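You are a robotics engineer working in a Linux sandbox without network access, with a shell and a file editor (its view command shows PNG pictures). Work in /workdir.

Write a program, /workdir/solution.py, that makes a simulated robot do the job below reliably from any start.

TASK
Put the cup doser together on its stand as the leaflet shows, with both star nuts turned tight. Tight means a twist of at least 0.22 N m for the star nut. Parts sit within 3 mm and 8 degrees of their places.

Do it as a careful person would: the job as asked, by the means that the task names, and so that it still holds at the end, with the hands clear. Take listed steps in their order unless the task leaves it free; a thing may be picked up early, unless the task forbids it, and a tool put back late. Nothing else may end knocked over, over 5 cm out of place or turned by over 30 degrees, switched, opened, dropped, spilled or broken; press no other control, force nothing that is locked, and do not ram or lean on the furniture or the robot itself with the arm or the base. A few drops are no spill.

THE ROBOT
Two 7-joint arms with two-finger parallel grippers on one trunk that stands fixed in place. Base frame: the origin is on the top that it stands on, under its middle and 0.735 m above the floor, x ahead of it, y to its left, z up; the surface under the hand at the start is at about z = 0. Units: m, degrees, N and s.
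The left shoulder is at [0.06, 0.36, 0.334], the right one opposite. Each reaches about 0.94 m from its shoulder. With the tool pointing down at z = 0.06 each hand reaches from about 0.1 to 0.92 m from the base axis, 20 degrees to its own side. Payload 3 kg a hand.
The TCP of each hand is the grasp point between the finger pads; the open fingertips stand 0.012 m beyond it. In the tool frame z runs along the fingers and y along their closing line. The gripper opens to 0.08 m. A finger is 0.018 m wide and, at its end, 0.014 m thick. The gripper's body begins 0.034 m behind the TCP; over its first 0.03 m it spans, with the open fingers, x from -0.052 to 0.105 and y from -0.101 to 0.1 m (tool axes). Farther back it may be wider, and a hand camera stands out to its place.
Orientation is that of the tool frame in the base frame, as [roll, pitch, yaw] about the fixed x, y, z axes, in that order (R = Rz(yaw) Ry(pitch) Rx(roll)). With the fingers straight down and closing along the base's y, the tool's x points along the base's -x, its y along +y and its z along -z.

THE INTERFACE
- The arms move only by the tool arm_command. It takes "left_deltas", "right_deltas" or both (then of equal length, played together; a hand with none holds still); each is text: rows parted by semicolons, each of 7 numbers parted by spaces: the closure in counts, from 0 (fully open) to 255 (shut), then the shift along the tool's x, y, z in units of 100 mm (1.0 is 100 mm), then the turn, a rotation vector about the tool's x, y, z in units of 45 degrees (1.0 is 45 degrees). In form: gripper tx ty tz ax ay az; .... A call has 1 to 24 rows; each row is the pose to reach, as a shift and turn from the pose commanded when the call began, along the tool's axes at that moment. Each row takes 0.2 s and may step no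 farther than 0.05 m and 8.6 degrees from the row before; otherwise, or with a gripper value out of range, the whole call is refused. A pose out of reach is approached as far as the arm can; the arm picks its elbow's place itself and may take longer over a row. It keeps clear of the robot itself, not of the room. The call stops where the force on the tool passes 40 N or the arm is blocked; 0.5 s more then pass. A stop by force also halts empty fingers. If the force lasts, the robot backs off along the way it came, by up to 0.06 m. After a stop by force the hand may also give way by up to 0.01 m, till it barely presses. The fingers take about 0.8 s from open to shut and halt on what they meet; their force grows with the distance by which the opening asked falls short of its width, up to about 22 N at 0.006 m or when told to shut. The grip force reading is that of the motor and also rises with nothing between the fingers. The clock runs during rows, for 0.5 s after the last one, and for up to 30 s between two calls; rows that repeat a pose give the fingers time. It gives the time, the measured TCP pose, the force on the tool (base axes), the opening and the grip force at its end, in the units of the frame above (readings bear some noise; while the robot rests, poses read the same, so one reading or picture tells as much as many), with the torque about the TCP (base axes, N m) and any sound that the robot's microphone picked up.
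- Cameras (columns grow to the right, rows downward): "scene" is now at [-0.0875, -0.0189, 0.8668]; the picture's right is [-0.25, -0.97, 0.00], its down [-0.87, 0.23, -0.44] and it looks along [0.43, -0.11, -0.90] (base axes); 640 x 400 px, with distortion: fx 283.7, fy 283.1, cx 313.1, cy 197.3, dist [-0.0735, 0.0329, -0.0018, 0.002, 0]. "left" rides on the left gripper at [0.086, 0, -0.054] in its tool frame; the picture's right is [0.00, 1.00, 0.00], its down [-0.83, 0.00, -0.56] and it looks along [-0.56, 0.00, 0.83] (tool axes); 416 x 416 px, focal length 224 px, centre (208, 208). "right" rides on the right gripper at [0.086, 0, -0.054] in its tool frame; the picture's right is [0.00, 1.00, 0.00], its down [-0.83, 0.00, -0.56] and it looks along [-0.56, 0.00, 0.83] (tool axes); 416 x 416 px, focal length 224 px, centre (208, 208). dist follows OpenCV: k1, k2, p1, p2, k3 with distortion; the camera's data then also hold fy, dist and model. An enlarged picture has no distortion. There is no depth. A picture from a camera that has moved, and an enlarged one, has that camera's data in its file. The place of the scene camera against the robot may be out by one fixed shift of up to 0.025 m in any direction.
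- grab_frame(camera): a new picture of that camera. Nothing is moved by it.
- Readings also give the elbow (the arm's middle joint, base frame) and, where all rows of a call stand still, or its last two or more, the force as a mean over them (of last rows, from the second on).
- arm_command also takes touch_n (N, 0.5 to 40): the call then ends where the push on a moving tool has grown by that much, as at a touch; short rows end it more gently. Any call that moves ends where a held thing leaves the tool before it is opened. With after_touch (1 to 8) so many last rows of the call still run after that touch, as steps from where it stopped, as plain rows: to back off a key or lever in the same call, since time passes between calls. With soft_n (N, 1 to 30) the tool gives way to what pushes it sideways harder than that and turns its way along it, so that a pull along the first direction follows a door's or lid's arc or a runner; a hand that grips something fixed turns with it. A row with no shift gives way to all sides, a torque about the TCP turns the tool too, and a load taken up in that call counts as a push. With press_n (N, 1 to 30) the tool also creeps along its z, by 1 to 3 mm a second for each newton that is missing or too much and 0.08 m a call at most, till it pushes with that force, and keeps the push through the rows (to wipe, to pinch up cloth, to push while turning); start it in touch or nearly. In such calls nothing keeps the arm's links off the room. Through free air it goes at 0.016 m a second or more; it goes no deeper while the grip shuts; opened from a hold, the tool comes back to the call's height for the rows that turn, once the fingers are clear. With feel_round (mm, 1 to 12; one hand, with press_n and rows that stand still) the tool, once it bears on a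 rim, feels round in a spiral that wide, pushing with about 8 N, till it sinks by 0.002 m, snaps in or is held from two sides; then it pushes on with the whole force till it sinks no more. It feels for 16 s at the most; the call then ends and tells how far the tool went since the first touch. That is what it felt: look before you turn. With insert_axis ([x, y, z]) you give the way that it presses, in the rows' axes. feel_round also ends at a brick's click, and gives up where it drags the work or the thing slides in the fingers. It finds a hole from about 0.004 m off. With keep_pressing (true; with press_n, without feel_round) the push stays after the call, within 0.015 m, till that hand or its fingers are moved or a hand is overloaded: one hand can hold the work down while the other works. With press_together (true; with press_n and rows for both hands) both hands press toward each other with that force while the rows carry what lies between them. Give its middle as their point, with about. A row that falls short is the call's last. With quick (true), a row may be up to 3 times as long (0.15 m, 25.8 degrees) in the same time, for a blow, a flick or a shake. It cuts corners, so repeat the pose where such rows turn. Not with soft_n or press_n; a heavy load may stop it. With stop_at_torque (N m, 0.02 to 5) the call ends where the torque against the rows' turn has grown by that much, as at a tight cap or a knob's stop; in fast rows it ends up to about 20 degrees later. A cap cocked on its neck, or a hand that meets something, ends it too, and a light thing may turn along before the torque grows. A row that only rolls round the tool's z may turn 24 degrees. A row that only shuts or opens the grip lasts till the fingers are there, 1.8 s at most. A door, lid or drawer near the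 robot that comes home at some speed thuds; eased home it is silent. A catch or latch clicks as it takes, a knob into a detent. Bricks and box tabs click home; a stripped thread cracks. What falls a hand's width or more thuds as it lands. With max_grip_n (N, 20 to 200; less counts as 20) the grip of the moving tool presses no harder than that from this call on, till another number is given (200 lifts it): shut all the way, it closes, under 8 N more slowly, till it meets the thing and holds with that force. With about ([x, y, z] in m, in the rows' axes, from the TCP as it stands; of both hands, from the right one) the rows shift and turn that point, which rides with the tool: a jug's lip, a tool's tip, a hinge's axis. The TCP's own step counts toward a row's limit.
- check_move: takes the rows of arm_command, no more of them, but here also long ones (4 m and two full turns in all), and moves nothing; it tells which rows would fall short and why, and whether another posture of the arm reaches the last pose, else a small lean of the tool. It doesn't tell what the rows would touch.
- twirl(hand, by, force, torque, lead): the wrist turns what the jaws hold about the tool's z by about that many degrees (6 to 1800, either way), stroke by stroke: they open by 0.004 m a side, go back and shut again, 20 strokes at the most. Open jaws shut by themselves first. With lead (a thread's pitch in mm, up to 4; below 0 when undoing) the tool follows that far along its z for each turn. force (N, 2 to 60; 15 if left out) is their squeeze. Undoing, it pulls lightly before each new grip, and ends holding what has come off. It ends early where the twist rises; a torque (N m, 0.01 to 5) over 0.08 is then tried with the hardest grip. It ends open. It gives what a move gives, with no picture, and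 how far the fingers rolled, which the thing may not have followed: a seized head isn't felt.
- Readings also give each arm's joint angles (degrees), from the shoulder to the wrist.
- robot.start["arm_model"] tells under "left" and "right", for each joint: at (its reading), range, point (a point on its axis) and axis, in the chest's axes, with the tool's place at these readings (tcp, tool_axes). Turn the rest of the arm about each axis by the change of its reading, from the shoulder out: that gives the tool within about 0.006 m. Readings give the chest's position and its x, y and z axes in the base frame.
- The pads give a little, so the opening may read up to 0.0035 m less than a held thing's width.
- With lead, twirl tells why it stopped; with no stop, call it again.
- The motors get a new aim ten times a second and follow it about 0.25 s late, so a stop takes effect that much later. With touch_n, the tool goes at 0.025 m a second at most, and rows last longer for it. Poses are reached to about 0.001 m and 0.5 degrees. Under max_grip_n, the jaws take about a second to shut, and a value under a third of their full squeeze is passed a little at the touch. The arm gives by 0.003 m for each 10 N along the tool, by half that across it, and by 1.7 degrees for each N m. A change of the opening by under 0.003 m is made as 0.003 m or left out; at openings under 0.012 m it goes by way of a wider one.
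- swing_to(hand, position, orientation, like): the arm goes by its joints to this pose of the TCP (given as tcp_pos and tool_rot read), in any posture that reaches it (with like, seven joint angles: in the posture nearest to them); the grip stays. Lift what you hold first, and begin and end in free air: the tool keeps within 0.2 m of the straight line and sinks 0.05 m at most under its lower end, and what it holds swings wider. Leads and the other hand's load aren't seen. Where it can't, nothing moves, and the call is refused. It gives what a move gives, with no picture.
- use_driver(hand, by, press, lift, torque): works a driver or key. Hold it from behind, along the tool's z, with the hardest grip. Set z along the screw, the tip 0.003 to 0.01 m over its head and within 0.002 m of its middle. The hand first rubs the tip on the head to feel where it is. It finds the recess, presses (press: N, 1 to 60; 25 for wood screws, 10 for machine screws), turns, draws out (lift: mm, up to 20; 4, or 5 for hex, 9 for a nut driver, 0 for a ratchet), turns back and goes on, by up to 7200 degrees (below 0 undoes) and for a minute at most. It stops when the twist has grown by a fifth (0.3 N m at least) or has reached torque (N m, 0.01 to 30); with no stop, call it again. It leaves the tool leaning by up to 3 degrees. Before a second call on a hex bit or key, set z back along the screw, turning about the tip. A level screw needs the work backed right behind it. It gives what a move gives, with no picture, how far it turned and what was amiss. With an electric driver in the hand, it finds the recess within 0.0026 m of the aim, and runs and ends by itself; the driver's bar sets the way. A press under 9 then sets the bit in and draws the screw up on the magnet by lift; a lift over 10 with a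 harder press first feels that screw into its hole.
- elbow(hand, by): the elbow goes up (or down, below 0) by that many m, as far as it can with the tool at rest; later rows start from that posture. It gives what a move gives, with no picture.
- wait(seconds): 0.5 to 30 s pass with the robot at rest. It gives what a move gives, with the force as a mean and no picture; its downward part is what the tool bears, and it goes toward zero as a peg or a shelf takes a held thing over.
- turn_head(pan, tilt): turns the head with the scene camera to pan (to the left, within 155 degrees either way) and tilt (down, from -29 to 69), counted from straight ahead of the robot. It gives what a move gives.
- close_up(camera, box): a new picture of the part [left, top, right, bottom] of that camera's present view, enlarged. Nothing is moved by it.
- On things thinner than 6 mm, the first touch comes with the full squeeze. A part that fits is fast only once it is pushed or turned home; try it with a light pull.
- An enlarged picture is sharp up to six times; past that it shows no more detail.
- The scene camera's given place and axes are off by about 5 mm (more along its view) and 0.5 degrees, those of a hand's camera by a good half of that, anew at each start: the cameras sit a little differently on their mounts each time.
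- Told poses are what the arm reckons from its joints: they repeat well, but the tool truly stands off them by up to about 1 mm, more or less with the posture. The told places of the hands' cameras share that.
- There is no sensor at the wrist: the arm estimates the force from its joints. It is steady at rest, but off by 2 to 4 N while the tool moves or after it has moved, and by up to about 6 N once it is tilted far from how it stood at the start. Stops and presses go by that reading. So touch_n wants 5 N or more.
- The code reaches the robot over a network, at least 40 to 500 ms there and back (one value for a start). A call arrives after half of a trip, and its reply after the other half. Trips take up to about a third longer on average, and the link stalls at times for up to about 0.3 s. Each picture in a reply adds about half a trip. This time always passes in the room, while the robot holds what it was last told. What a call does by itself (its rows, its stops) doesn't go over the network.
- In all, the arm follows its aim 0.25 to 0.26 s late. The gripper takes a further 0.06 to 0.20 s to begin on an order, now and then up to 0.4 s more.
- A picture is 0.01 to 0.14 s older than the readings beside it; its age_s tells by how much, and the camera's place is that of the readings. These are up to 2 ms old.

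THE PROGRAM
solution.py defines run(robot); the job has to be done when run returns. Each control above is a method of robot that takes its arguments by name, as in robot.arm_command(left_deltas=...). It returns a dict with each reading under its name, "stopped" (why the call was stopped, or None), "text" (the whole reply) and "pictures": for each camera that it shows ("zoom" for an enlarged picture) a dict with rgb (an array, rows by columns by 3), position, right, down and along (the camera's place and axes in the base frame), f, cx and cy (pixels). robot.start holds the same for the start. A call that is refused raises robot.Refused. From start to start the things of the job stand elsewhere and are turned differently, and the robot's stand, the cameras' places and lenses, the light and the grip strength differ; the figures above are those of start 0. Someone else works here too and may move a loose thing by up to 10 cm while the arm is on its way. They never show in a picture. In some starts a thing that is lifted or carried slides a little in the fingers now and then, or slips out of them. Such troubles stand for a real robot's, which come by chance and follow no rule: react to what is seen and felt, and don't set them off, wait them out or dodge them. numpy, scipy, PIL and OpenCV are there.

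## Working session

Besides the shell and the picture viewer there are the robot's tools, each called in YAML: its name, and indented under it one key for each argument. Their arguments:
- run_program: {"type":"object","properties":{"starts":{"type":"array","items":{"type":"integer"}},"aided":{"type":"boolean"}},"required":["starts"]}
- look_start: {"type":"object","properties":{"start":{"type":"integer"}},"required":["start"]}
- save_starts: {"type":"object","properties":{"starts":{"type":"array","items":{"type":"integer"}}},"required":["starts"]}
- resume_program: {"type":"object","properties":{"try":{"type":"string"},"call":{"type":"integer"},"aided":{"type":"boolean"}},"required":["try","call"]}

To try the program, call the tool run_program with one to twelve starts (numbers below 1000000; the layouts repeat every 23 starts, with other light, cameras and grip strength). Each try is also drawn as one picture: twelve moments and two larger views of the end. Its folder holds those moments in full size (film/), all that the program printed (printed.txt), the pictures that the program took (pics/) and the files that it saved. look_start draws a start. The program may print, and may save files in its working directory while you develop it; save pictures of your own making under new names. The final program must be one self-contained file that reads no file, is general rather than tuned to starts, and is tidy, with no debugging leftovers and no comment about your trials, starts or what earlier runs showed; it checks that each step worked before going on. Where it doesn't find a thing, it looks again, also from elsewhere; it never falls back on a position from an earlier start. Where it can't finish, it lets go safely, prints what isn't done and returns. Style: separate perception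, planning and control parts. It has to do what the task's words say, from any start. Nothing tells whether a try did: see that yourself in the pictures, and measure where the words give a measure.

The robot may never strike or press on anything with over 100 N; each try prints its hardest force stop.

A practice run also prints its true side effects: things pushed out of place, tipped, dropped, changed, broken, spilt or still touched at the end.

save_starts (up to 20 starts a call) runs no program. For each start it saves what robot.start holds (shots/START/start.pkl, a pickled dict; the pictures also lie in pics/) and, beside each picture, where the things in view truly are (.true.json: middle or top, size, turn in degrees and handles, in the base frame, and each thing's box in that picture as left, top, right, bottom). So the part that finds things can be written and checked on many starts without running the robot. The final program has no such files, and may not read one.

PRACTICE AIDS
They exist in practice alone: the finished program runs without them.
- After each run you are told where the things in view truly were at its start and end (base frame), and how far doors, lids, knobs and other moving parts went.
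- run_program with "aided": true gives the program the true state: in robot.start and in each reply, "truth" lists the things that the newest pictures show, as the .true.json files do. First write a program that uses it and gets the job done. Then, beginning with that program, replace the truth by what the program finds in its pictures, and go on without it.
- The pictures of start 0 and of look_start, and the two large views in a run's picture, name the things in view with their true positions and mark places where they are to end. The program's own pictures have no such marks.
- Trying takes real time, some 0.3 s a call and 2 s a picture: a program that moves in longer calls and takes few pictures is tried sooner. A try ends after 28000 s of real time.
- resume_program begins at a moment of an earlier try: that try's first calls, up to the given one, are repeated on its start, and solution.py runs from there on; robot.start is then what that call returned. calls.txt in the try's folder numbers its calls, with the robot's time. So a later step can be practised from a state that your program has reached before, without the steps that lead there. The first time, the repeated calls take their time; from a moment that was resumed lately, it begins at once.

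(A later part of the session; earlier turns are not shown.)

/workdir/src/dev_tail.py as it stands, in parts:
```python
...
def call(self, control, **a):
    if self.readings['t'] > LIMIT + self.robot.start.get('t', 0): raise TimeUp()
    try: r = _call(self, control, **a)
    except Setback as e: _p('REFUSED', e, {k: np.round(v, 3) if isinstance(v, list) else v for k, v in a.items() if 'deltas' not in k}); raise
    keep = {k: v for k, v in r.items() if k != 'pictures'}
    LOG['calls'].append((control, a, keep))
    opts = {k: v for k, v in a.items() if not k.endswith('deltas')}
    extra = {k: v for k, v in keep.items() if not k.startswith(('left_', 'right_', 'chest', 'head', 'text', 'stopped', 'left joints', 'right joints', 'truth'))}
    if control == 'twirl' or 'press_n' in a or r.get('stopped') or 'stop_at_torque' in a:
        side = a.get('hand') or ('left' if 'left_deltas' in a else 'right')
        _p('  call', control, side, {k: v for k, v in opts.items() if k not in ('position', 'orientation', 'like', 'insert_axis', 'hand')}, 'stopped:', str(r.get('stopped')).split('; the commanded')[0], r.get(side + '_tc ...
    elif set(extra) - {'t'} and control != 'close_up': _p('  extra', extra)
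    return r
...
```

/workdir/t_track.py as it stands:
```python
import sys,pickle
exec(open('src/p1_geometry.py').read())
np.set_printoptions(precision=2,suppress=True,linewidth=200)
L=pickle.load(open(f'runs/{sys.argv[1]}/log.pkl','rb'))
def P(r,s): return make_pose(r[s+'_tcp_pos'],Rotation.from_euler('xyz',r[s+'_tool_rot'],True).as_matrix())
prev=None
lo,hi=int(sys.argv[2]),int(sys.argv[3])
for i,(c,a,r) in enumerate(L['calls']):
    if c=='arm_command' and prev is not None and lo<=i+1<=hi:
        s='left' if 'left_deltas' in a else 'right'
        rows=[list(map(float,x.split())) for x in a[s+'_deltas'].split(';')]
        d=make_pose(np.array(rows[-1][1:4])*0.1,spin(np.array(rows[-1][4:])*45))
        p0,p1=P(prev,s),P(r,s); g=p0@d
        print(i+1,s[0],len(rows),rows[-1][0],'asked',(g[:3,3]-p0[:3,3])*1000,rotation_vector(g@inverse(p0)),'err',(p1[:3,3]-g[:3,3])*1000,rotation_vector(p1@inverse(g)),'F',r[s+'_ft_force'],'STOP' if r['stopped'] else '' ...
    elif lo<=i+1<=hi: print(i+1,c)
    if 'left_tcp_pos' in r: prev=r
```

run_program:
  starts: [8,3]

```text
start 8: the program ran to its end; ended at 1869 s after 672 calls; force stops 1, the hardest at 45 N; side effects: none; picture: runs/015_start8/film.png
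truly, at the start (base frame, m): thrust ring middle [0.197, -0.015, 0.005], turned -102.0 degrees; cup disc middle [0.427, 0.187, 0.013], turned -55.0 degrees; dose spacer middle [0.324, -0.519, 0.007], turned 55.0 degrees; liner disc middle [0.393, -0.39, 0.013], turned -87.0 degrees; dosing cup middle [0.128, -0.026, 0.019], turned -72.0 degrees; cup liner middle [0.272, -0.339, 0.02], turned 39.0 degrees; dosing cup middle [0.216, -0.113, 0.019], turned 24.0 degrees; dosing cup middle [0.292, 0.347, 0.019], turned 155.0 degrees; cup liner middle [0.333, -0.251, 0.02], turned 175.0 degrees; dosing cup middle [0.106, 0.069, 0.019], turned 88.0 degrees; cup liner middle [0.594, -0.514, 0.02], turned 72.0 degrees; dosing cup middle [0.49, 0.418, 0.019], turned 13.0 degrees; cup liner middle [0.472, -0.512, 0.02], turned -131.0 degrees; dosing cup middle [0.368, 0.409, 0.019], turned -130.0 degrees; cup liner middle [0.473, -0.634, 0.02], turned -45.0 degrees; post sleeve middle [0.656, -0.376, 0.036], turned 76.0 degrees
truly, at the end (base frame, m): cup disc middle [0.39, -0.09, 0.039], turned -91.0 degrees; liner disc middle [0.39, -0.09, 0.079], turned -31.0 degrees; cup liner middle [0.343, -0.061, 0.064], turned 116.0 degrees; cup liner middle [0.341, -0.116, 0.066], turned 168.0 degrees; dosing cup middle [0.389, -0.145, 0.037], turned 154.0 degrees; cup liner middle [0.389, -0.145, 0.066], turned -122.0 degrees; dosing cup middle [0.437, -0.119, 0.037], turned -96.0 degrees; cup liner middle [0.437, -0.119, 0.067], turned 19.0 degrees; dosing cup middle [0.438, -0.063, 0.037], turned 103.0 degrees; cup liner middle [0.438, -0.063, 0.066], turned -87.0 degrees; dosing cup middle [0.343, -0.061, 0.037], turned 107.0 degrees; cup liner middle [0.391, -0.035,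 0.066], turned 24.0 degrees; post sleeve middle [0.391, -0.202, 0.048], turned 107.0 degrees; leaf scraper middle [0.39, -0.171, 0.095], turned -90.0 degrees; star nut middle [0.528, -0.212, 0.011], turned 107.0 degrees; star nut middle [0.207, -0.207, 0.011], turned 125.0 degrees
[366] >> Trying again: the cup liner did not go in.
[555] >> Trying again: the left hand was stopped on its way.
[611] >> Trying again: no scraper was found.
[667] >> Not finished: no scraper was found. Still to be fitted: scraper, star nut, star nut. 12 [670] END real 2615 cpu 159

start 3: the program ran to its end; ended at 208 s after 64 calls; force stops 0; side effects: none; picture: runs/015_start3/film.png
truly, at the start (base frame, m): thrust ring middle [0.022, 0.219, 0.005], turned 47.0 degrees; cup disc middle [0.351, 0.269, 0.013], turned -76.0 degrees; dose spacer middle [0.003, -0.121, 0.007], turned 58.0 degrees; liner disc middle [0.295, -0.254, 0.013], turned -83.0 degrees; dosing cup middle [0.175, 0.144, 0.019], turned -59.0 degrees; cup liner middle [0.2, -0.091, 0.02], turned 156.0 degrees; dosing cup middle [0.605, 0.446, 0.019], turned 7.0 degrees; cup liner middle [0.375, -0.379, 0.02], turned 167.0 degrees; dosing cup middle [0.292, 0.565, 0.019], turned -37.0 degrees; cup liner middle [0.33, -0.463, 0.02], turned 175.0 degrees; dosing cup middle [0.434, 0.436, 0.019], turned -38.0 degrees; cup liner middle [0.433, -0.371, 0.02], turned -105.0 degrees; dosing cup middle [0.237, 0.5, 0.019], turned 102.0 degrees; cup liner middle [0.505, -0.344, 0.02], turned -78.0 degrees; dosing cup middle [0.332, 0.409, 0.019], turned -171.0 degrees; cup liner middle [0.471, -0.482, 0.02], turned 100.0 degrees
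truly, at the end (base frame, m): thrust ring middle [0.022, 0.219, 0.005], turned 47.0 degrees; cup disc middle [0.351, 0.269, 0.013], turned -76.0 degrees; dose spacer middle [0.003, -0.121, 0.007], turned 58.0 degrees; liner disc middle [0.295, -0.254, 0.013], turned -83.0 degrees; dosing cup middle [0.175, 0.144, 0.019], turned -59.0 degrees; cup liner middle [0.2, -0.091, 0.02], turned 156.0 degrees; dosing cup middle [0.605, 0.446, 0.019], turned 7.0 degrees; cup liner middle [0.375, -0.379, 0.02], turned 167.0 degrees; dosing cup middle [0.292, 0.565, 0.019], turned -37.0 degrees; cup liner middle [0.33, -0.463, 0.02], turned 175.0 degrees; dosing cup middle [0.434, 0.436, 0.019], turned -38.0 degrees; cup liner middle [0.433, -0.371, 0.02], turned -105.0 degrees; dosing cup middle [0.237, 0.5, 0.019], turned 102.0 degrees; cup liner middle [0.505, -0.344, 0.02], turned -78.0 degrees; dosing cup middle [0.332, 0.409, 0.019], turned -171.0 degrees; cup liner middle [0.471, -0.482, 0.02], turned 100.0 degrees
[61] >> Trying again: there is no clear way for the left arm.
[61] >> Trying again: there is no clear way for the left arm.
[61] >> Trying again: there is no clear way for the left arm.
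[61] >> Not finished: there is no clear way for the left arm. Still to be fitted: thrust ring, cup disc, dosing cup, dosing cup, dosing cup, dosing cup, dosing cup, dosing cup, dose spacer, liner disc, cup liner, cup liner, cup liner, cup liner, cup liner, cup liner, scraper, star nut, star nut. 8 [64] END real 450 cpu 299
```

```bash
cd /workdir && grep -n -E "====|>>|call |ROUTE|CONFIRM|discover|relocate|calibrated" runs/015_start8/dev.txt | cut -d: -f2- | cut -c1-250 | grep -v "==== [0-9] " | head -90
```

```text
[15] >> Trying again: the stand was not where it had been seen.
[32] calibrated [-0.4594  0.1673 -2.7891] [-0.0213 -0.4767  0.1405] [ 0.3907 -0.0894 -0.    ] -90.11946939569812
[43]   discover [6, 7, 8, 9, 10, 11, 12, 13] ['thrust ring [0.198, -0.013]', 'cup disc [0.428, 0.188]', 'scraper [0.598, 0.236]', 'liner disc [0.392, -0.389]', 'cup liner [0.473, -0.636]', 'cup liner [0.333, -0.251]', 'cup liner [0.472, -0.513]', 'cu
[51] calibrated [ 1.2773 -1.0688 -3.4413] [-0.2304  0.0804 -0.1944] [ 0.3906 -0.0904 -0.    ] -89.98895561479463
[54]   discover [17] ['dose spacer [0.325, -0.518]', 'cup liner [0.145, -0.569]'] missing []
[70]   call arm_command right {'touch_n': 6} stopped: stopped in row 4 (right hand): the force on the tool changed by as much as was asked [0.3903, -0.2019, 0.0923] F [1.1, 0.5, -2.8] T [0.27, 0.25, -0.13] w 0.0295 {'t': 227.2}
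[71]   call arm_command right {'press_n': 8, 'feel_round': 3} stopped: stopped in row 3 (right hand): the force on the tool passed its limit at 45 N (the readings are from after the stop) [0.3907, -0.2012, 0.0838] F [0.3, 1.1, -0.4] T [0.05, 0.18, 0.
[74] >> CONFIRM post sleeve 0.57 0.88 0.05 1.1
[93] >> CONFIRM thrust ring 0.72 0.65 0.46 2.3
[110]   call arm_command right {'touch_n': 6} stopped: stopped in row 11 (right hand): the force on the tool changed by as much as was asked [0.3898, -0.0907, 0.0801] F [0.9, 0.6, -3.1] T [0.11, 0.25, -0.04] w 0.0415 {'t': 321.1, 'stops so far': '1, 
[111]   call arm_command right {'press_n': 8, 'feel_round': 3} stopped: stopped in row 3 (right hand): it sank and bears again, or is held from two sides [0.3896, -0.0905, 0.0722] F [0.7, -1.3, -2.0] T [0.31, 0.18, 0.02] w 0.0415 {'t': 326.9, 'the ri
[114] >> CONFIRM cup disc 0.68 0.85 0.99 -0.2
[116] >> Trying again: the right arm was stopped on its way.
[124] >> Trying again: swing_to was refused: it found no way there; nothing moved.
[125] >> Trying again: swing_to was refused: it found no way there; nothing moved.
[139] >> CONFIRM dosing cup 0.6 0.69 0.26 -2.3
[160] >> CONFIRM dosing cup 0.67 0.89 0.7 -0.9
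[182] >> CONFIRM dosing cup 0.66 0.69 0.27 -1.8
[204] >> CONFIRM dosing cup 0.62 0.7 0.36 -1.6
[223] >> CONFIRM dosing cup 0.71 0.72 0.61 -1.9
[243] >> CONFIRM dosing cup 0.68 0.5 0.53 -2.9
[272] >> CONFIRM dose spacer 0.75 0.59 0.79 -0.6
[272] fit_part ==== 10 liner disc t=733.4 real=776 cpu=86
[292] >> CONFIRM liner disc 0.8 0.99 0.92 0.8
[292] fit_part ==== 11 cup liner t=776.1 real=822 cpu=88
[315]   call arm_command left {'touch_n': 6} stopped: stopped in row 4 (left hand): the force on the tool changed by as much as was asked [0.3915, -0.1447, 0.1077] F [-0.7, -0.6, 1.1] T [0.12, -0.02, -0.07] w 0.0325 {'t': 840.6, 'stops so far': '1, t
[316]   call arm_command left {'press_n': 8, 'feel_round': 3} stopped: stopped in row 3 (left hand): it sank and bears again, or is held from two sides [0.3907, -0.1423, 0.0992] F [0.2, -1.2, 0.4] T [0.0, 0.08, -0.08] w 0.0319 {'t': 856.8, 'the left 
[317] >> Trying again: the cup liner did not go in.
[317] fit_part ==== 11 cup liner t=859.0 real=915 cpu=92
[326]   call arm_command left {'touch_n': 6} stopped: stopped in row 4 (left hand): the force on the tool changed by as much as was asked [0.3911, -0.1443, 0.1062] F [0.5, -1.7, 1.3] T [0.28, 0.09, 0.15] w 0.0319 {'t': 876.6, 'stops so far': '1, the 
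[327]   call arm_command left {'press_n': 8, 'feel_round': 3} stopped: stopped in row 3 (left hand): it sank and bears again, or is held from two sides [0.3908, -0.1438, 0.0996] F [0.1, -0.3, -0.6] T [0.09, 0.02, 0.05] w 0.0319 {'t': 891.1, 'the left
[328] >> Trying again: the cup liner did not go in.
[328] fit_part ==== 11 cup liner t=893.4 real=978 cpu=92
[340]   call arm_command left {'touch_n': 6} stopped: stopped in row 4 (left hand): the force on the tool changed by as much as was asked [0.3907, -0.1447, 0.1059] F [-1.0, -0.3, 0.6] T [0.14, -0.02, 0.09] w 0.0319 {'t': 915.4, 'stops so far': '1, th
[341]   call arm_command left {'press_n': 8, 'feel_round': 3} stopped: stopped in row 3 (left hand): it sank and bears again, or is held from two sides [0.39, -0.1434, 0.1005] F [-1.5, -0.5, -0.5] T [0.18, -0.01, -0.01] w 0.0319 {'t': 930.0, 'the lef
[342] >> Trying again: the cup liner did not go in.
[342] fit_part ==== 11 cup liner t=932.2 real=1071 cpu=93
[353]   call arm_command left {'touch_n': 6} stopped: stopped in row 4 (left hand): the force on the tool changed by as much as was asked [0.3908, -0.1451, 0.1063] F [-1.7, -1.2, 0.7] T [0.23, -0.17, 0.06] w 0.0319 {'t': 952.9, 'stops so far': '1, th
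[354]   call arm_command left {'press_n': 8, 'feel_round': 3} stopped: stopped in row 3 (left hand): it sank and bears again, or is held from two sides [0.3893, -0.1435, 0.1048] F [1.3, 2.1, 0.0] T [0.04, 0.1, 0.04] w 0.0319 {'t': 958.5, 'the left to
[355] >> Trying again: the cup liner did not go in.
[355] fit_part ==== 11 cup liner t=960.7 real=1129 cpu=94
[364]   call arm_command left {'touch_n': 6} stopped: stopped in row 4 (left hand): the force on the tool changed by as much as was asked [0.3913, -0.1449, 0.1057] F [-1.9, 1.3, 0.2] T [-0.04, -0.12, -0.02] w 0.0319 {'t': 978.3, 'stops so far': '1, t
[365]   call arm_command left {'press_n': 8, 'feel_round': 3} stopped: stopped in row 3 (left hand): it sank and bears again, or is held from two sides [0.3906, -0.1436, 0.0996] F [-1.1, 1.5, -0.6] T [0.01, -0.03, -0.02] w 0.0319 {'t': 992.8, 'the le
[366] >> Trying again: the cup liner did not go in.
[366] fit_part ==== 11 cup liner t=995.1 real=1235 cpu=94
[376]   call arm_command left {'touch_n': 6} stopped: stopped in row 10 (left hand): the force on the tool changed by as much as was asked [0.392, -0.1453, 0.1088] F [0.3, 0.7, -1.4] T [0.09, 0.1, 0.06] w 0.0319 {'t': 1015.5, 'stops so far': '1, the 
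[377]   call arm_command left {'press_n': 8, 'feel_round': 3} stopped: stopped in row 3 (left hand): it sank and bears again, or is held from two sides [0.3904, -0.1438, 0.1023] F [-1.8, -1.0, 0.5] T [0.17, 0.01, -0.01] w 0.0319 {'t': 1026.3, 'the le
[379]   call arm_command left {'touch_n': 6} stopped: stopped in row 2 (left hand): the force on the tool changed by as much as was asked [0.3914, -0.1436, 0.1027] F [-2.9, -0.8, 0.0] T [0.26, -0.15, -0.09] w 0.0319 {'t': 1029.5, 'stops so far': '1, 
[380]   call arm_command left {'press_n': 8, 'feel_round': 3} stopped: stopped in row 3 (left hand): it sank and bears again, or is held from two sides [0.3904, -0.1444, 0.0899] F [-1.0, 1.1, 1.0] T [0.06, 0.0, 0.01] w 0.0319 {'t': 1034.3, 'the left 
[384] >> CONFIRM cup liner 0.7 0.93 0.71 2.4
[384] fit_part ==== 12 cup liner t=1039.7 real=1357 cpu=96
[401]   call arm_command right {'touch_n': 6} stopped: stopped in row 10 (right hand): the force on the tool changed by as much as was asked [0.4371, -0.1171, 0.1098] F [1.3, -0.6, 1.0] T [0.17, 0.34, 0.03] w 0.0322 {'t': 1090.8, 'stops so far': '1, 
[402]   call arm_command right {'press_n': 8, 'feel_round': 3} stopped: stopped in row 3 (right hand): it sank and bears again, or is held from two sides [0.4385, -0.1177, 0.0906] F [0.8, -0.6, -1.3] T [0.1, 0.0, 0.03] w 0.0319 {'t': 1094.3, 'the rig
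[406] >> CONFIRM cup liner 0.69 0.87 0.78 4.7
[406] fit_part ==== 13 cup liner t=1099.4 real=1445 cpu=99
[423]   call arm_command right {'touch_n': 6} stopped: stopped in row 7 (right hand): the force on the tool changed by as much as was asked [0.4376, -0.0641, 0.0933] F [0.8, 1.4, -1.4] T [0.1, 0.27, -0.08] w 0.0332 {'t': 1139.0, 'stops so far': '1, t
[424]   call arm_command right {'press_n': 8, 'feel_round': 3} stopped: stopped in row 3 (right hand): it sank and bears again, or is held from two sides [0.4392, -0.0633, 0.09] F [-0.9, -1.1, 1.5] T [0.22, 0.15, -0.07] w 0.0332 {'t': 1147.6, 'the ri
[427] >> CONFIRM cup liner 0.74 0.88 0.79 4.0
[427] fit_part ==== 14 cup liner t=1151.3 real=1561 cpu=101
[443]   call arm_command right {'touch_n': 6} stopped: stopped in row 10 (right hand): the force on the tool changed by as much as was asked [0.3911, -0.0358, 0.1096] F [1.0, -1.2, 0.9] T [0.26, 0.09, 0.04] w 0.0329 {'t': 1190.7, 'stops so far': '1, 
[445]   call arm_command right {'touch_n': 6} stopped: stopped in row 3 (right hand): the force on the tool changed by as much as was asked [0.3905, -0.0352, 0.1085] F [0.7, 1.4, 1.3] T [0.25, 0.06, -0.01] w 0.0329 {'t': 1194.0, 'stops so far': '1, t
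[446]   call arm_command right {'press_n': 8, 'feel_round': 3} stopped: stopped in row 3 (right hand): it sank and bears again, or is held from two sides [0.3889, -0.0366, 0.0891] F [1.7, -0.2, 1.6] T [0.31, 0.17, 0.18] w 0.0325 {'t': 1203.3, 'the ri
[450] >> CONFIRM cup liner 0.72 0.89 0.79 1.4
[450] fit_part ==== 15 cup liner t=1208.9 real=1683 cpu=104
[450] relocate cup liner [0.272, -0.34] t=1208.9 real=1685 cpu=105
[467]   call arm_command left {'touch_n': 5} stopped: stopped in row 6 (left hand): the force on the tool changed by as much as was asked [0.2995, -0.3072, 0.0444] F [0.9, 2.1, -0.3] T [-0.24, 0.05, -0.02] w 0.0316 {'t': 1266.2, 'stops so far': '1, t
[486]   call arm_command left {'touch_n': 6} stopped: stopped in row 8 (left hand): the force on the tool changed by as much as was asked [0.3435, -0.0635, 0.0911] F [-0.1, 1.3, -0.9] T [-0.12, -0.04, 0.16] w 0.0325 {'t': 1307.7, 'stops so far': '1, 
[487]   call arm_command left {'press_n': 8, 'feel_round': 3} stopped: stopped in row 3 (left hand): it sank and bears again, or is held from two sides [0.3417, -0.0651, 0.0878] F [0.8, 0.8, -0.2] T [0.04, 0.02, -0.11] w 0.0319 {'t': 1325.0, 'the lef
[491] >> CONFIRM cup liner 0.73 0.88 0.66 2.8
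[491] fit_part ==== 16 cup liner t=1330.4 real=1906 cpu=113
[491] relocate cup liner [0.145, -0.569] t=1330.4 real=1907 cpu=114
[506]   call arm_command right {'touch_n': 5} stopped: stopped in row 6 (right hand): the force on the tool changed by as much as was asked [0.334, -0.3156, 0.0415] F [2.2, 1.0, 0.2] T [-0.06, 0.18, 0.12] w 0.0319 {'t': 1375.7, 'stops so far': '1, th
[531]   call arm_command left {'touch_n': 6} stopped: stopped in row 3 (left hand): the force on the tool changed by as much as was asked [0.3427, -0.1179, 0.1063] F [-1.0, 1.1, 1.1] T [0.02, -0.17, 0.1] w 0.0325 {'t': 1437.2, 'stops so far': '1, the
[532]   call arm_command left {'press_n': 8, 'feel_round': 3} stopped: stopped in row 3 (left hand): it sank and bears again, or is held from two sides [0.3407, -0.1168, 0.0888] F [0.1, 0.3, -0.4] T [-0.1, -0.07, 0.01] w 0.0319 {'t': 1445.5, 'the lef
[535] >> CONFIRM cup liner 0.71 0.88 0.79 4.2
[535] fit_part ==== 17 scraper t=1449.4 real=2091 cpu=119
[551]   call arm_command left {'touch_n': 6} stopped: stopped in row 8 (left hand): the force on the tool changed by as much as was asked [0.3906, -0.2023, 0.1178] F [0.6, -3.0, -2.8] T [-0.13, 0.08, -0.17] w 0.0298 {'t': 1487.7, 'stops so far': '1, 
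[552]   call arm_command left {'press_n': 8, 'feel_round': 3} stopped: None [0.3901, -0.2033, 0.102] F [5.9, -7.8, 5.3] T [0.14, 0.05, -0.05] w 0.0295 {'t': 1506.5, 'the left tool went since the first touch': [-0.0007, -0.0009, -0.0044], 'stops so fa
[555] >> Trying again: the left hand was stopped on its way.
[555] fit_part ==== 17 scraper t=1512.2 real=2276 cpu=120
[566]   discover [128, 129, 130, 131, 132, 133, 134, 135] ['star nut [0.529, -0.212]', 'star nut [0.207, -0.207]'] missing ['scraper']
[568]   discover [136] [] missing ['scraper']
[572]   discover [137] [] missing ['scraper']
[575]   discover [138] [] missing ['scraper']
[577]   discover [139] [] missing ['scraper']
[585]   discover [140] [] missing ['scraper']
[588]   discover [141] [] missing ['scraper']
[592]   discover [142] [] missing ['scraper']
[595]   discover [143] [] missing ['scraper']
[598]   discover [144] [] missing ['scraper']
```

```bash
cd /workdir && grep -E "====|>>|call |ROUTE|CONFIRM|discover|relocate|calibrated|grip " runs/015_start3/dev.txt | cut -c1-330 | head -16
```

```text
[16] calibrated [1.6563 2.0228 0.0928] [-0.2514  0.1336  0.2469] [ 0.3402  0.0602 -0.    ] -90.14814036462347
[27]   discover [4, 5, 6, 7, 8, 9, 10, 11] ['thrust ring [0.022, 0.22]', 'cup disc [0.351, 0.27]', 'liner disc [0.293, -0.254]', 'cup liner [0.47, -0.483]', 'cup liner [0.432, -0.371]', 'cup liner [0.374, -0.38]', 'cup liner [0.504, -0.345]', 'scraper [0.517, 0.364]', 'cup liner [0.328, -0.464]', 'dose spacer [0.002, -0.12]', 'c
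[29]   discover [12] ['dosing cup [0.469, -0.586] lean 99'] missing []
[29] fit_part ==== 0 post sleeve t=92.1 real=265 cpu=203
[32] grip right post sleeve [0.374, -0.123] cost 25.0 tilt 0 q [-13.5  -7.5  52.8 157.2  12.9  28.2 -47.2] t=105.4 real=275 cpu=205
[34]   locate p14 grip post sleeve sup 0.59 shown 1.00 col 0.18 d [-0.46 -0.    0.34] r [-0.16  0.17  2.18]
[48] >> CONFIRM post sleeve 0.47 0.88 0.03 1.5
[48] fit_part ==== 1 thrust ring t=134.7 real=310 cpu=206
[48] relocate thrust ring [0.022, 0.22] t=134.7 real=310 cpu=206
[60] calibrated [ 1.4364  0.2461 -1.0519] [ 0.0596  0.0389 -0.0932] [0.3395 0.0602 0.    ] -89.66375600966181
[61]   ROUTE False 10.8 [-19.4 -24.2  70.2 151.7  35.3  42.2  -8.7] [  -1.4011   89.0719   86.2885  165.9792  -73.1154  107.8414 -132.5   ] [np.float64(0.03), np.float64(0.003)]
[61] >> Trying again: there is no clear way for the left arm.
[61] fit_part ==== 1 thrust ring t=168.6 real=346 cpu=218
[61] relocate thrust ring [0.022, 0.22] t=168.6 real=346 cpu=219
[61]   ROUTE False 10.7 [-19.4 -24.2  70.2 151.7  35.3  42.2  -8.7] [  -1.4011   89.0719   86.2885  165.9792  -73.1154  107.8414 -132.5   ] [np.float64(0.03), np.float64(0.003)]
[61] >> Trying again: there is no clear way for the left arm.
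```

```bash
cd /workdir && awk '/==== 11/{c++} c==1' runs/015_start8/dev.txt | cut -c1-200 | grep -v swung | head -24; grep -E "^\[(37[0-9]|38[0-4])\]" runs/015_start8/dev.txt | cut -c1-170 | grep -E "fit p|locate"; python3 t_track.py 015_start8 312 317
```

```text
[292] fit_part ==== 11 cup liner t=776.1 real=822 cpu=88
[293]   extra {'t': 780.6, 'stops so far': '1, the hardest at 45 N'}
[294]   extra {'t': 786.5, 'stops so far': '1, the hardest at 45 N'}
[295]   extra {'t': 790.1, 'stops so far': '1, the hardest at 45 N'}
[296]   extra {'t': 792.8, 'stops so far': '1, the hardest at 45 N'}
[297]   extra {'t': 799.0, 'stops so far': '1, the hardest at 45 N'}
[298]   extra {'t': 804.8, 'stops so far': '1, the hardest at 45 N'}
[299]   extra {'t': 807.4, 'stops so far': '1, the hardest at 45 N'}
[300]   extra {'t': 810.1, 'stops so far': '1, the hardest at 45 N'}
[301]   locate p74 review cup liner sup 0.72 shown 0.97 col 0.81 d [ 1.1  -1.49  0.  ] r [-0.01 -0.02 -4.01]
[301]   locate p74 review cup liner sup 0.76 shown 0.83 col 0.91 d [-0.24 -1.13 -0.06] r [ -0.01   0.04 -12.26]
[301]   locate p74 review star nut sup 0.58 shown 1.00 col 1.00 d [ 0.89 -0.24  0.86] r [-0.03  0.08  0.43]
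[301] grip left cup liner [0.333, -0.251] cost 18.9 tilt 0 q [ 67.4  36.2  -1.6  99.6   1.3  44.2 -40. ] t=810.1 real=844 cpu=91
[302]   extra {'t': 815.0, 'stops so far': '1, the hardest at 45 N'}
[303]   locate p75 grip cup liner sup 0.68 shown 0.95 col 0.89 d [-0.01  0.07 -0.01] r [ 0.01 -0.02 -3.17]
[304]   extra {'t': 818.0, 'stops so far': '1, the hardest at 45 N'}
[305]   extra {'t': 819.7, 'stops so far': '1, the hardest at 45 N'}
[306]   extra {'t': 821.9, 'stops so far': '1, the hardest at 45 N'}
[306] line_up left w 0.0325 held [-0.1292  0.     44.2986] t=821.9 real=851 cpu=91
[307]   extra {'t': 825.7, 'stops so far': '1, the hardest at 45 N'}
[308]   fit p76 measure_load cup liner sup 0.67 shown 0.87 col 0.91 d [ 0.06 -0.71 -0.16] r [ 0.36 -0.01 -0.  ]
[308]   locate p76 measure_load cup liner sup 0.68 shown 0.87 col 0.92 d [-0.17 -1.05 -0.51] r [0.63 0.22 0.36]
[308]   fit p76 sight_seat liner disc sup 0.68 shown 0.43 col 0.84 d [1.07 0.97 0.29] r [ 0.    0.01 -0.12]
[309]   extra {'t': 830.7, 'stops so far': '1, the hardest at 45 N'}
[370]   fit p90 measure_load cup liner sup 0.56 shown 0.84 col 0.87 d [-0.01 -0.22  0.01] r [-0.03  0.03 -0.15]
[370]   locate p90 measure_load cup liner sup 0.56 shown 0.85 col 0.89 d [ 1.55 -2.07 -1.41] r [-1.29 -1.06  0.1 ]
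[370]   fit p90 sight_seat liner disc sup 0.78 shown 0.47 col 0.83 d [ 0.34 -0.15  0.3 ] r [0.   0.01 0.07]
[372]   fit p91 measure_load cup liner sup 0.54 shown 0.84 col 0.85 d [0.13 0.14 0.02] r [ 0.03 -0.05  0.21]
[372]   locate p91 measure_load cup liner sup 0.57 shown 0.85 col 0.87 d [ 1.14 -1.25 -0.98] r [-0.95 -0.78  0.13]
[372]   fit p91 sight_seat liner disc sup 0.73 shown 0.24 col 0.57 d [0.13 0.05 0.15] r [-0.   -0.    0.02]
[384]   fit p92 sight_seat liner disc sup 0.80 shown 0.94 col 0.83 d [-0.4   0.42  0.53] r [ 0.01 -0.   -0.  ]
312 l 2 255.0 asked [ 0.02 -0.08  0.1 ] [ 0.08 -0.06  0.03] err [-0.02  0.08 -0.1 ] [-0.08  0.06  0.07] F [-0.9, 1.0, -1.0] 
313 l 2 255.0 asked [ 0.02 -0.08  0.1 ] [ 0.08 -0.06  0.  ] err [-0.02  0.08 -0.1 ] [-0.08  0.06 -0.  ] F [-0.8, 1.1, -0.9] 
314 l 10 255.0 asked [-0.02 -0.03 -9.9 ] [0. 0. 0.] err [-0.08 -0.77  1.6 ] [ 0.48 -0.13  0.  ] F [-1.8, 0.0, 2.1] 
315 l 8 255.0 asked [ -0.     0.08 -20.41] [0. 0. 0.] err [ 0.8  -0.48 18.01] [-0.12 -0.07  0.  ] F [-0.7, -0.6, 1.1] STOP
316 l 3 255.0 asked [0. 0. 0.] [0. 0. 0.] err [-0.8  2.4 -8.5] [ 0.74  0.41 -2.9 ] F [0.2, -1.2, 0.4] STOP
317 l 6 255.0 asked [ 0.  -0.  89.8] [0. 0. 0.] err [-0.4  0.2 -0.6] [0. 0. 0.] F [0.7, 1.1, -2.2] 
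```

```bash
cd /workdir && sed -i "s/'left joints', 'right joints', 'truth'))}/'left joints', 'right joints', 'truth', 'stops so'))}/" src/dev_tail.py && python3 t_log.py 015_start8 v/a.png 75r 77 77r 92r 97r 125r; grep -E "^\[(54[0-9]|55[0-5])\]" runs/015_start8/dev.txt | cut -c1-220 | grep -v extra;  python3 t_track.py 015_start8 549 556
```

```text
[540]   locate p125 grip scraper sup 0.77 shown 1.00 col 0.79 d [0.08 0.4  0.3 ] r [0.23 0.05 0.1 ]
[543] line_up left w 0.0298 held [ 0.1616  0.     18.6999] t=1470.7 real=2112 cpu=119
[544]   swung left 2 [ 58.2  29.    1.6 103.7  -1.6  47.3 -29. ] dq [-3. -0.  3.  0. -2. -0.  2.] elbow off 0.006 err 0.0011 0.24
[545]   fit p126 measure_load scraper sup 0.62 shown 0.87 col 0.83 d [ 0.11 -0.3   0.12] r [-0.17 -0.02 -0.04]
[545]   locate p126 measure_load scraper sup 0.65 shown 0.87 col 0.83 d [ 0.12 -0.39  0.14] r [-0.48 -0.25 -0.11]
[545]   fit p126 sight_seat stand sup 0.91 shown 0.12 d [ 0.24 -0.19 -0.02] r [ 0.02 -0.   -0.21]
[547]   fit p127 measure_load scraper sup 0.61 shown 0.87 col 0.83 d [0.08 0.1  0.1 ] r [ 0.08 -0.01  0.02]
[547]   locate p127 measure_load scraper sup 0.61 shown 0.87 col 0.83 d [0.16 0.2  0.16] r [ 0.13 -0.11  0.15]
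[547]   fit p127 sight_seat stand sup 0.93 shown 0.10 d [0.33 0.63 0.22] r [ 0.   -0.01 -0.06]
[551]   call arm_command left {'touch_n': 6} stopped: stopped in row 8 (left hand): the force on the tool changed by as much as was asked [0.3906, -0.2023, 0.1178] F [0.6, -3.0, -2.8] T [-0.13, 0.08, -0.17] w 0.0298 {'t'
[552]   call arm_command left {'press_n': 8, 'feel_round': 3} stopped: None [0.3901, -0.2033, 0.102] F [5.9, -7.8, 5.3] T [0.14, 0.05, -0.05] w 0.0295 {'t': 1506.5, 'the left tool went since the first touch': [-0.0007, -
[555] >> Trying again: the left hand was stopped on its way.
[555] fit_part ==== 17 scraper t=1512.2 real=2276 cpu=120
[555] take_stock  t=1512.2 real=2276 cpu=120
549 l 2 255.0 asked [ 0.13 -0.04 -0.15] [-0.03 -0.08  0.09] err [-0.23 -0.06  0.15] [ 0.03  0.08 -0.09] F [0.3, 1.4, -1.6] 
550 l 2 255.0 asked [ 0.16 -0.01 -0.15] [-0.03 -0.08  0.09] err [ 0.14  0.21 -0.25] [-0.07 -0.22  0.31] F [0.3, 0.8, -2.3] 
551 l 10 255.0 asked [  0.     0.   -10.03] [0. 0. 0.] err [ 0.1  -1.5   4.03] [-0.4 -0.  -0.2] F [0.6, -3.0, -2.8] STOP
552 l 3 255.0 asked [0. 0. 0.] [0. 0. 0.] err [ -0.5  -1.  -15.8] [ 1.3 -0.  -0. ] F [5.9, -7.8, 5.3] 
553 l 2 255.0 asked [ 0.   -0.   -0.29] [0. 0. 0.] err [-0.    0.    0.09] [-0.1  0.  -0. ] F [5.1, -6.1, 7.6] 
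554 l 1 140.0 asked [0. 0. 0.] [0. 0. 0.] err [0. 0. 0.] [ 0.1 -0.   0. ] F [1.3, 0.5, -2.1] 
555 l 5 140.0 asked [-0.   -0.02 62.25] [0. 0. 0.] err [-2.8   4.42 -6.75] [0. 0. 0.] F [0.5, 1.3, -1.9] 
556 l 23 140.0 asked [-48.06 603.12 194.12] [ 0.08 -0.81 96.18] err [-0.74 -1.22  2.88] [0.35 0.12 0.01] F [0.1, 0.9, -2.2] 
```

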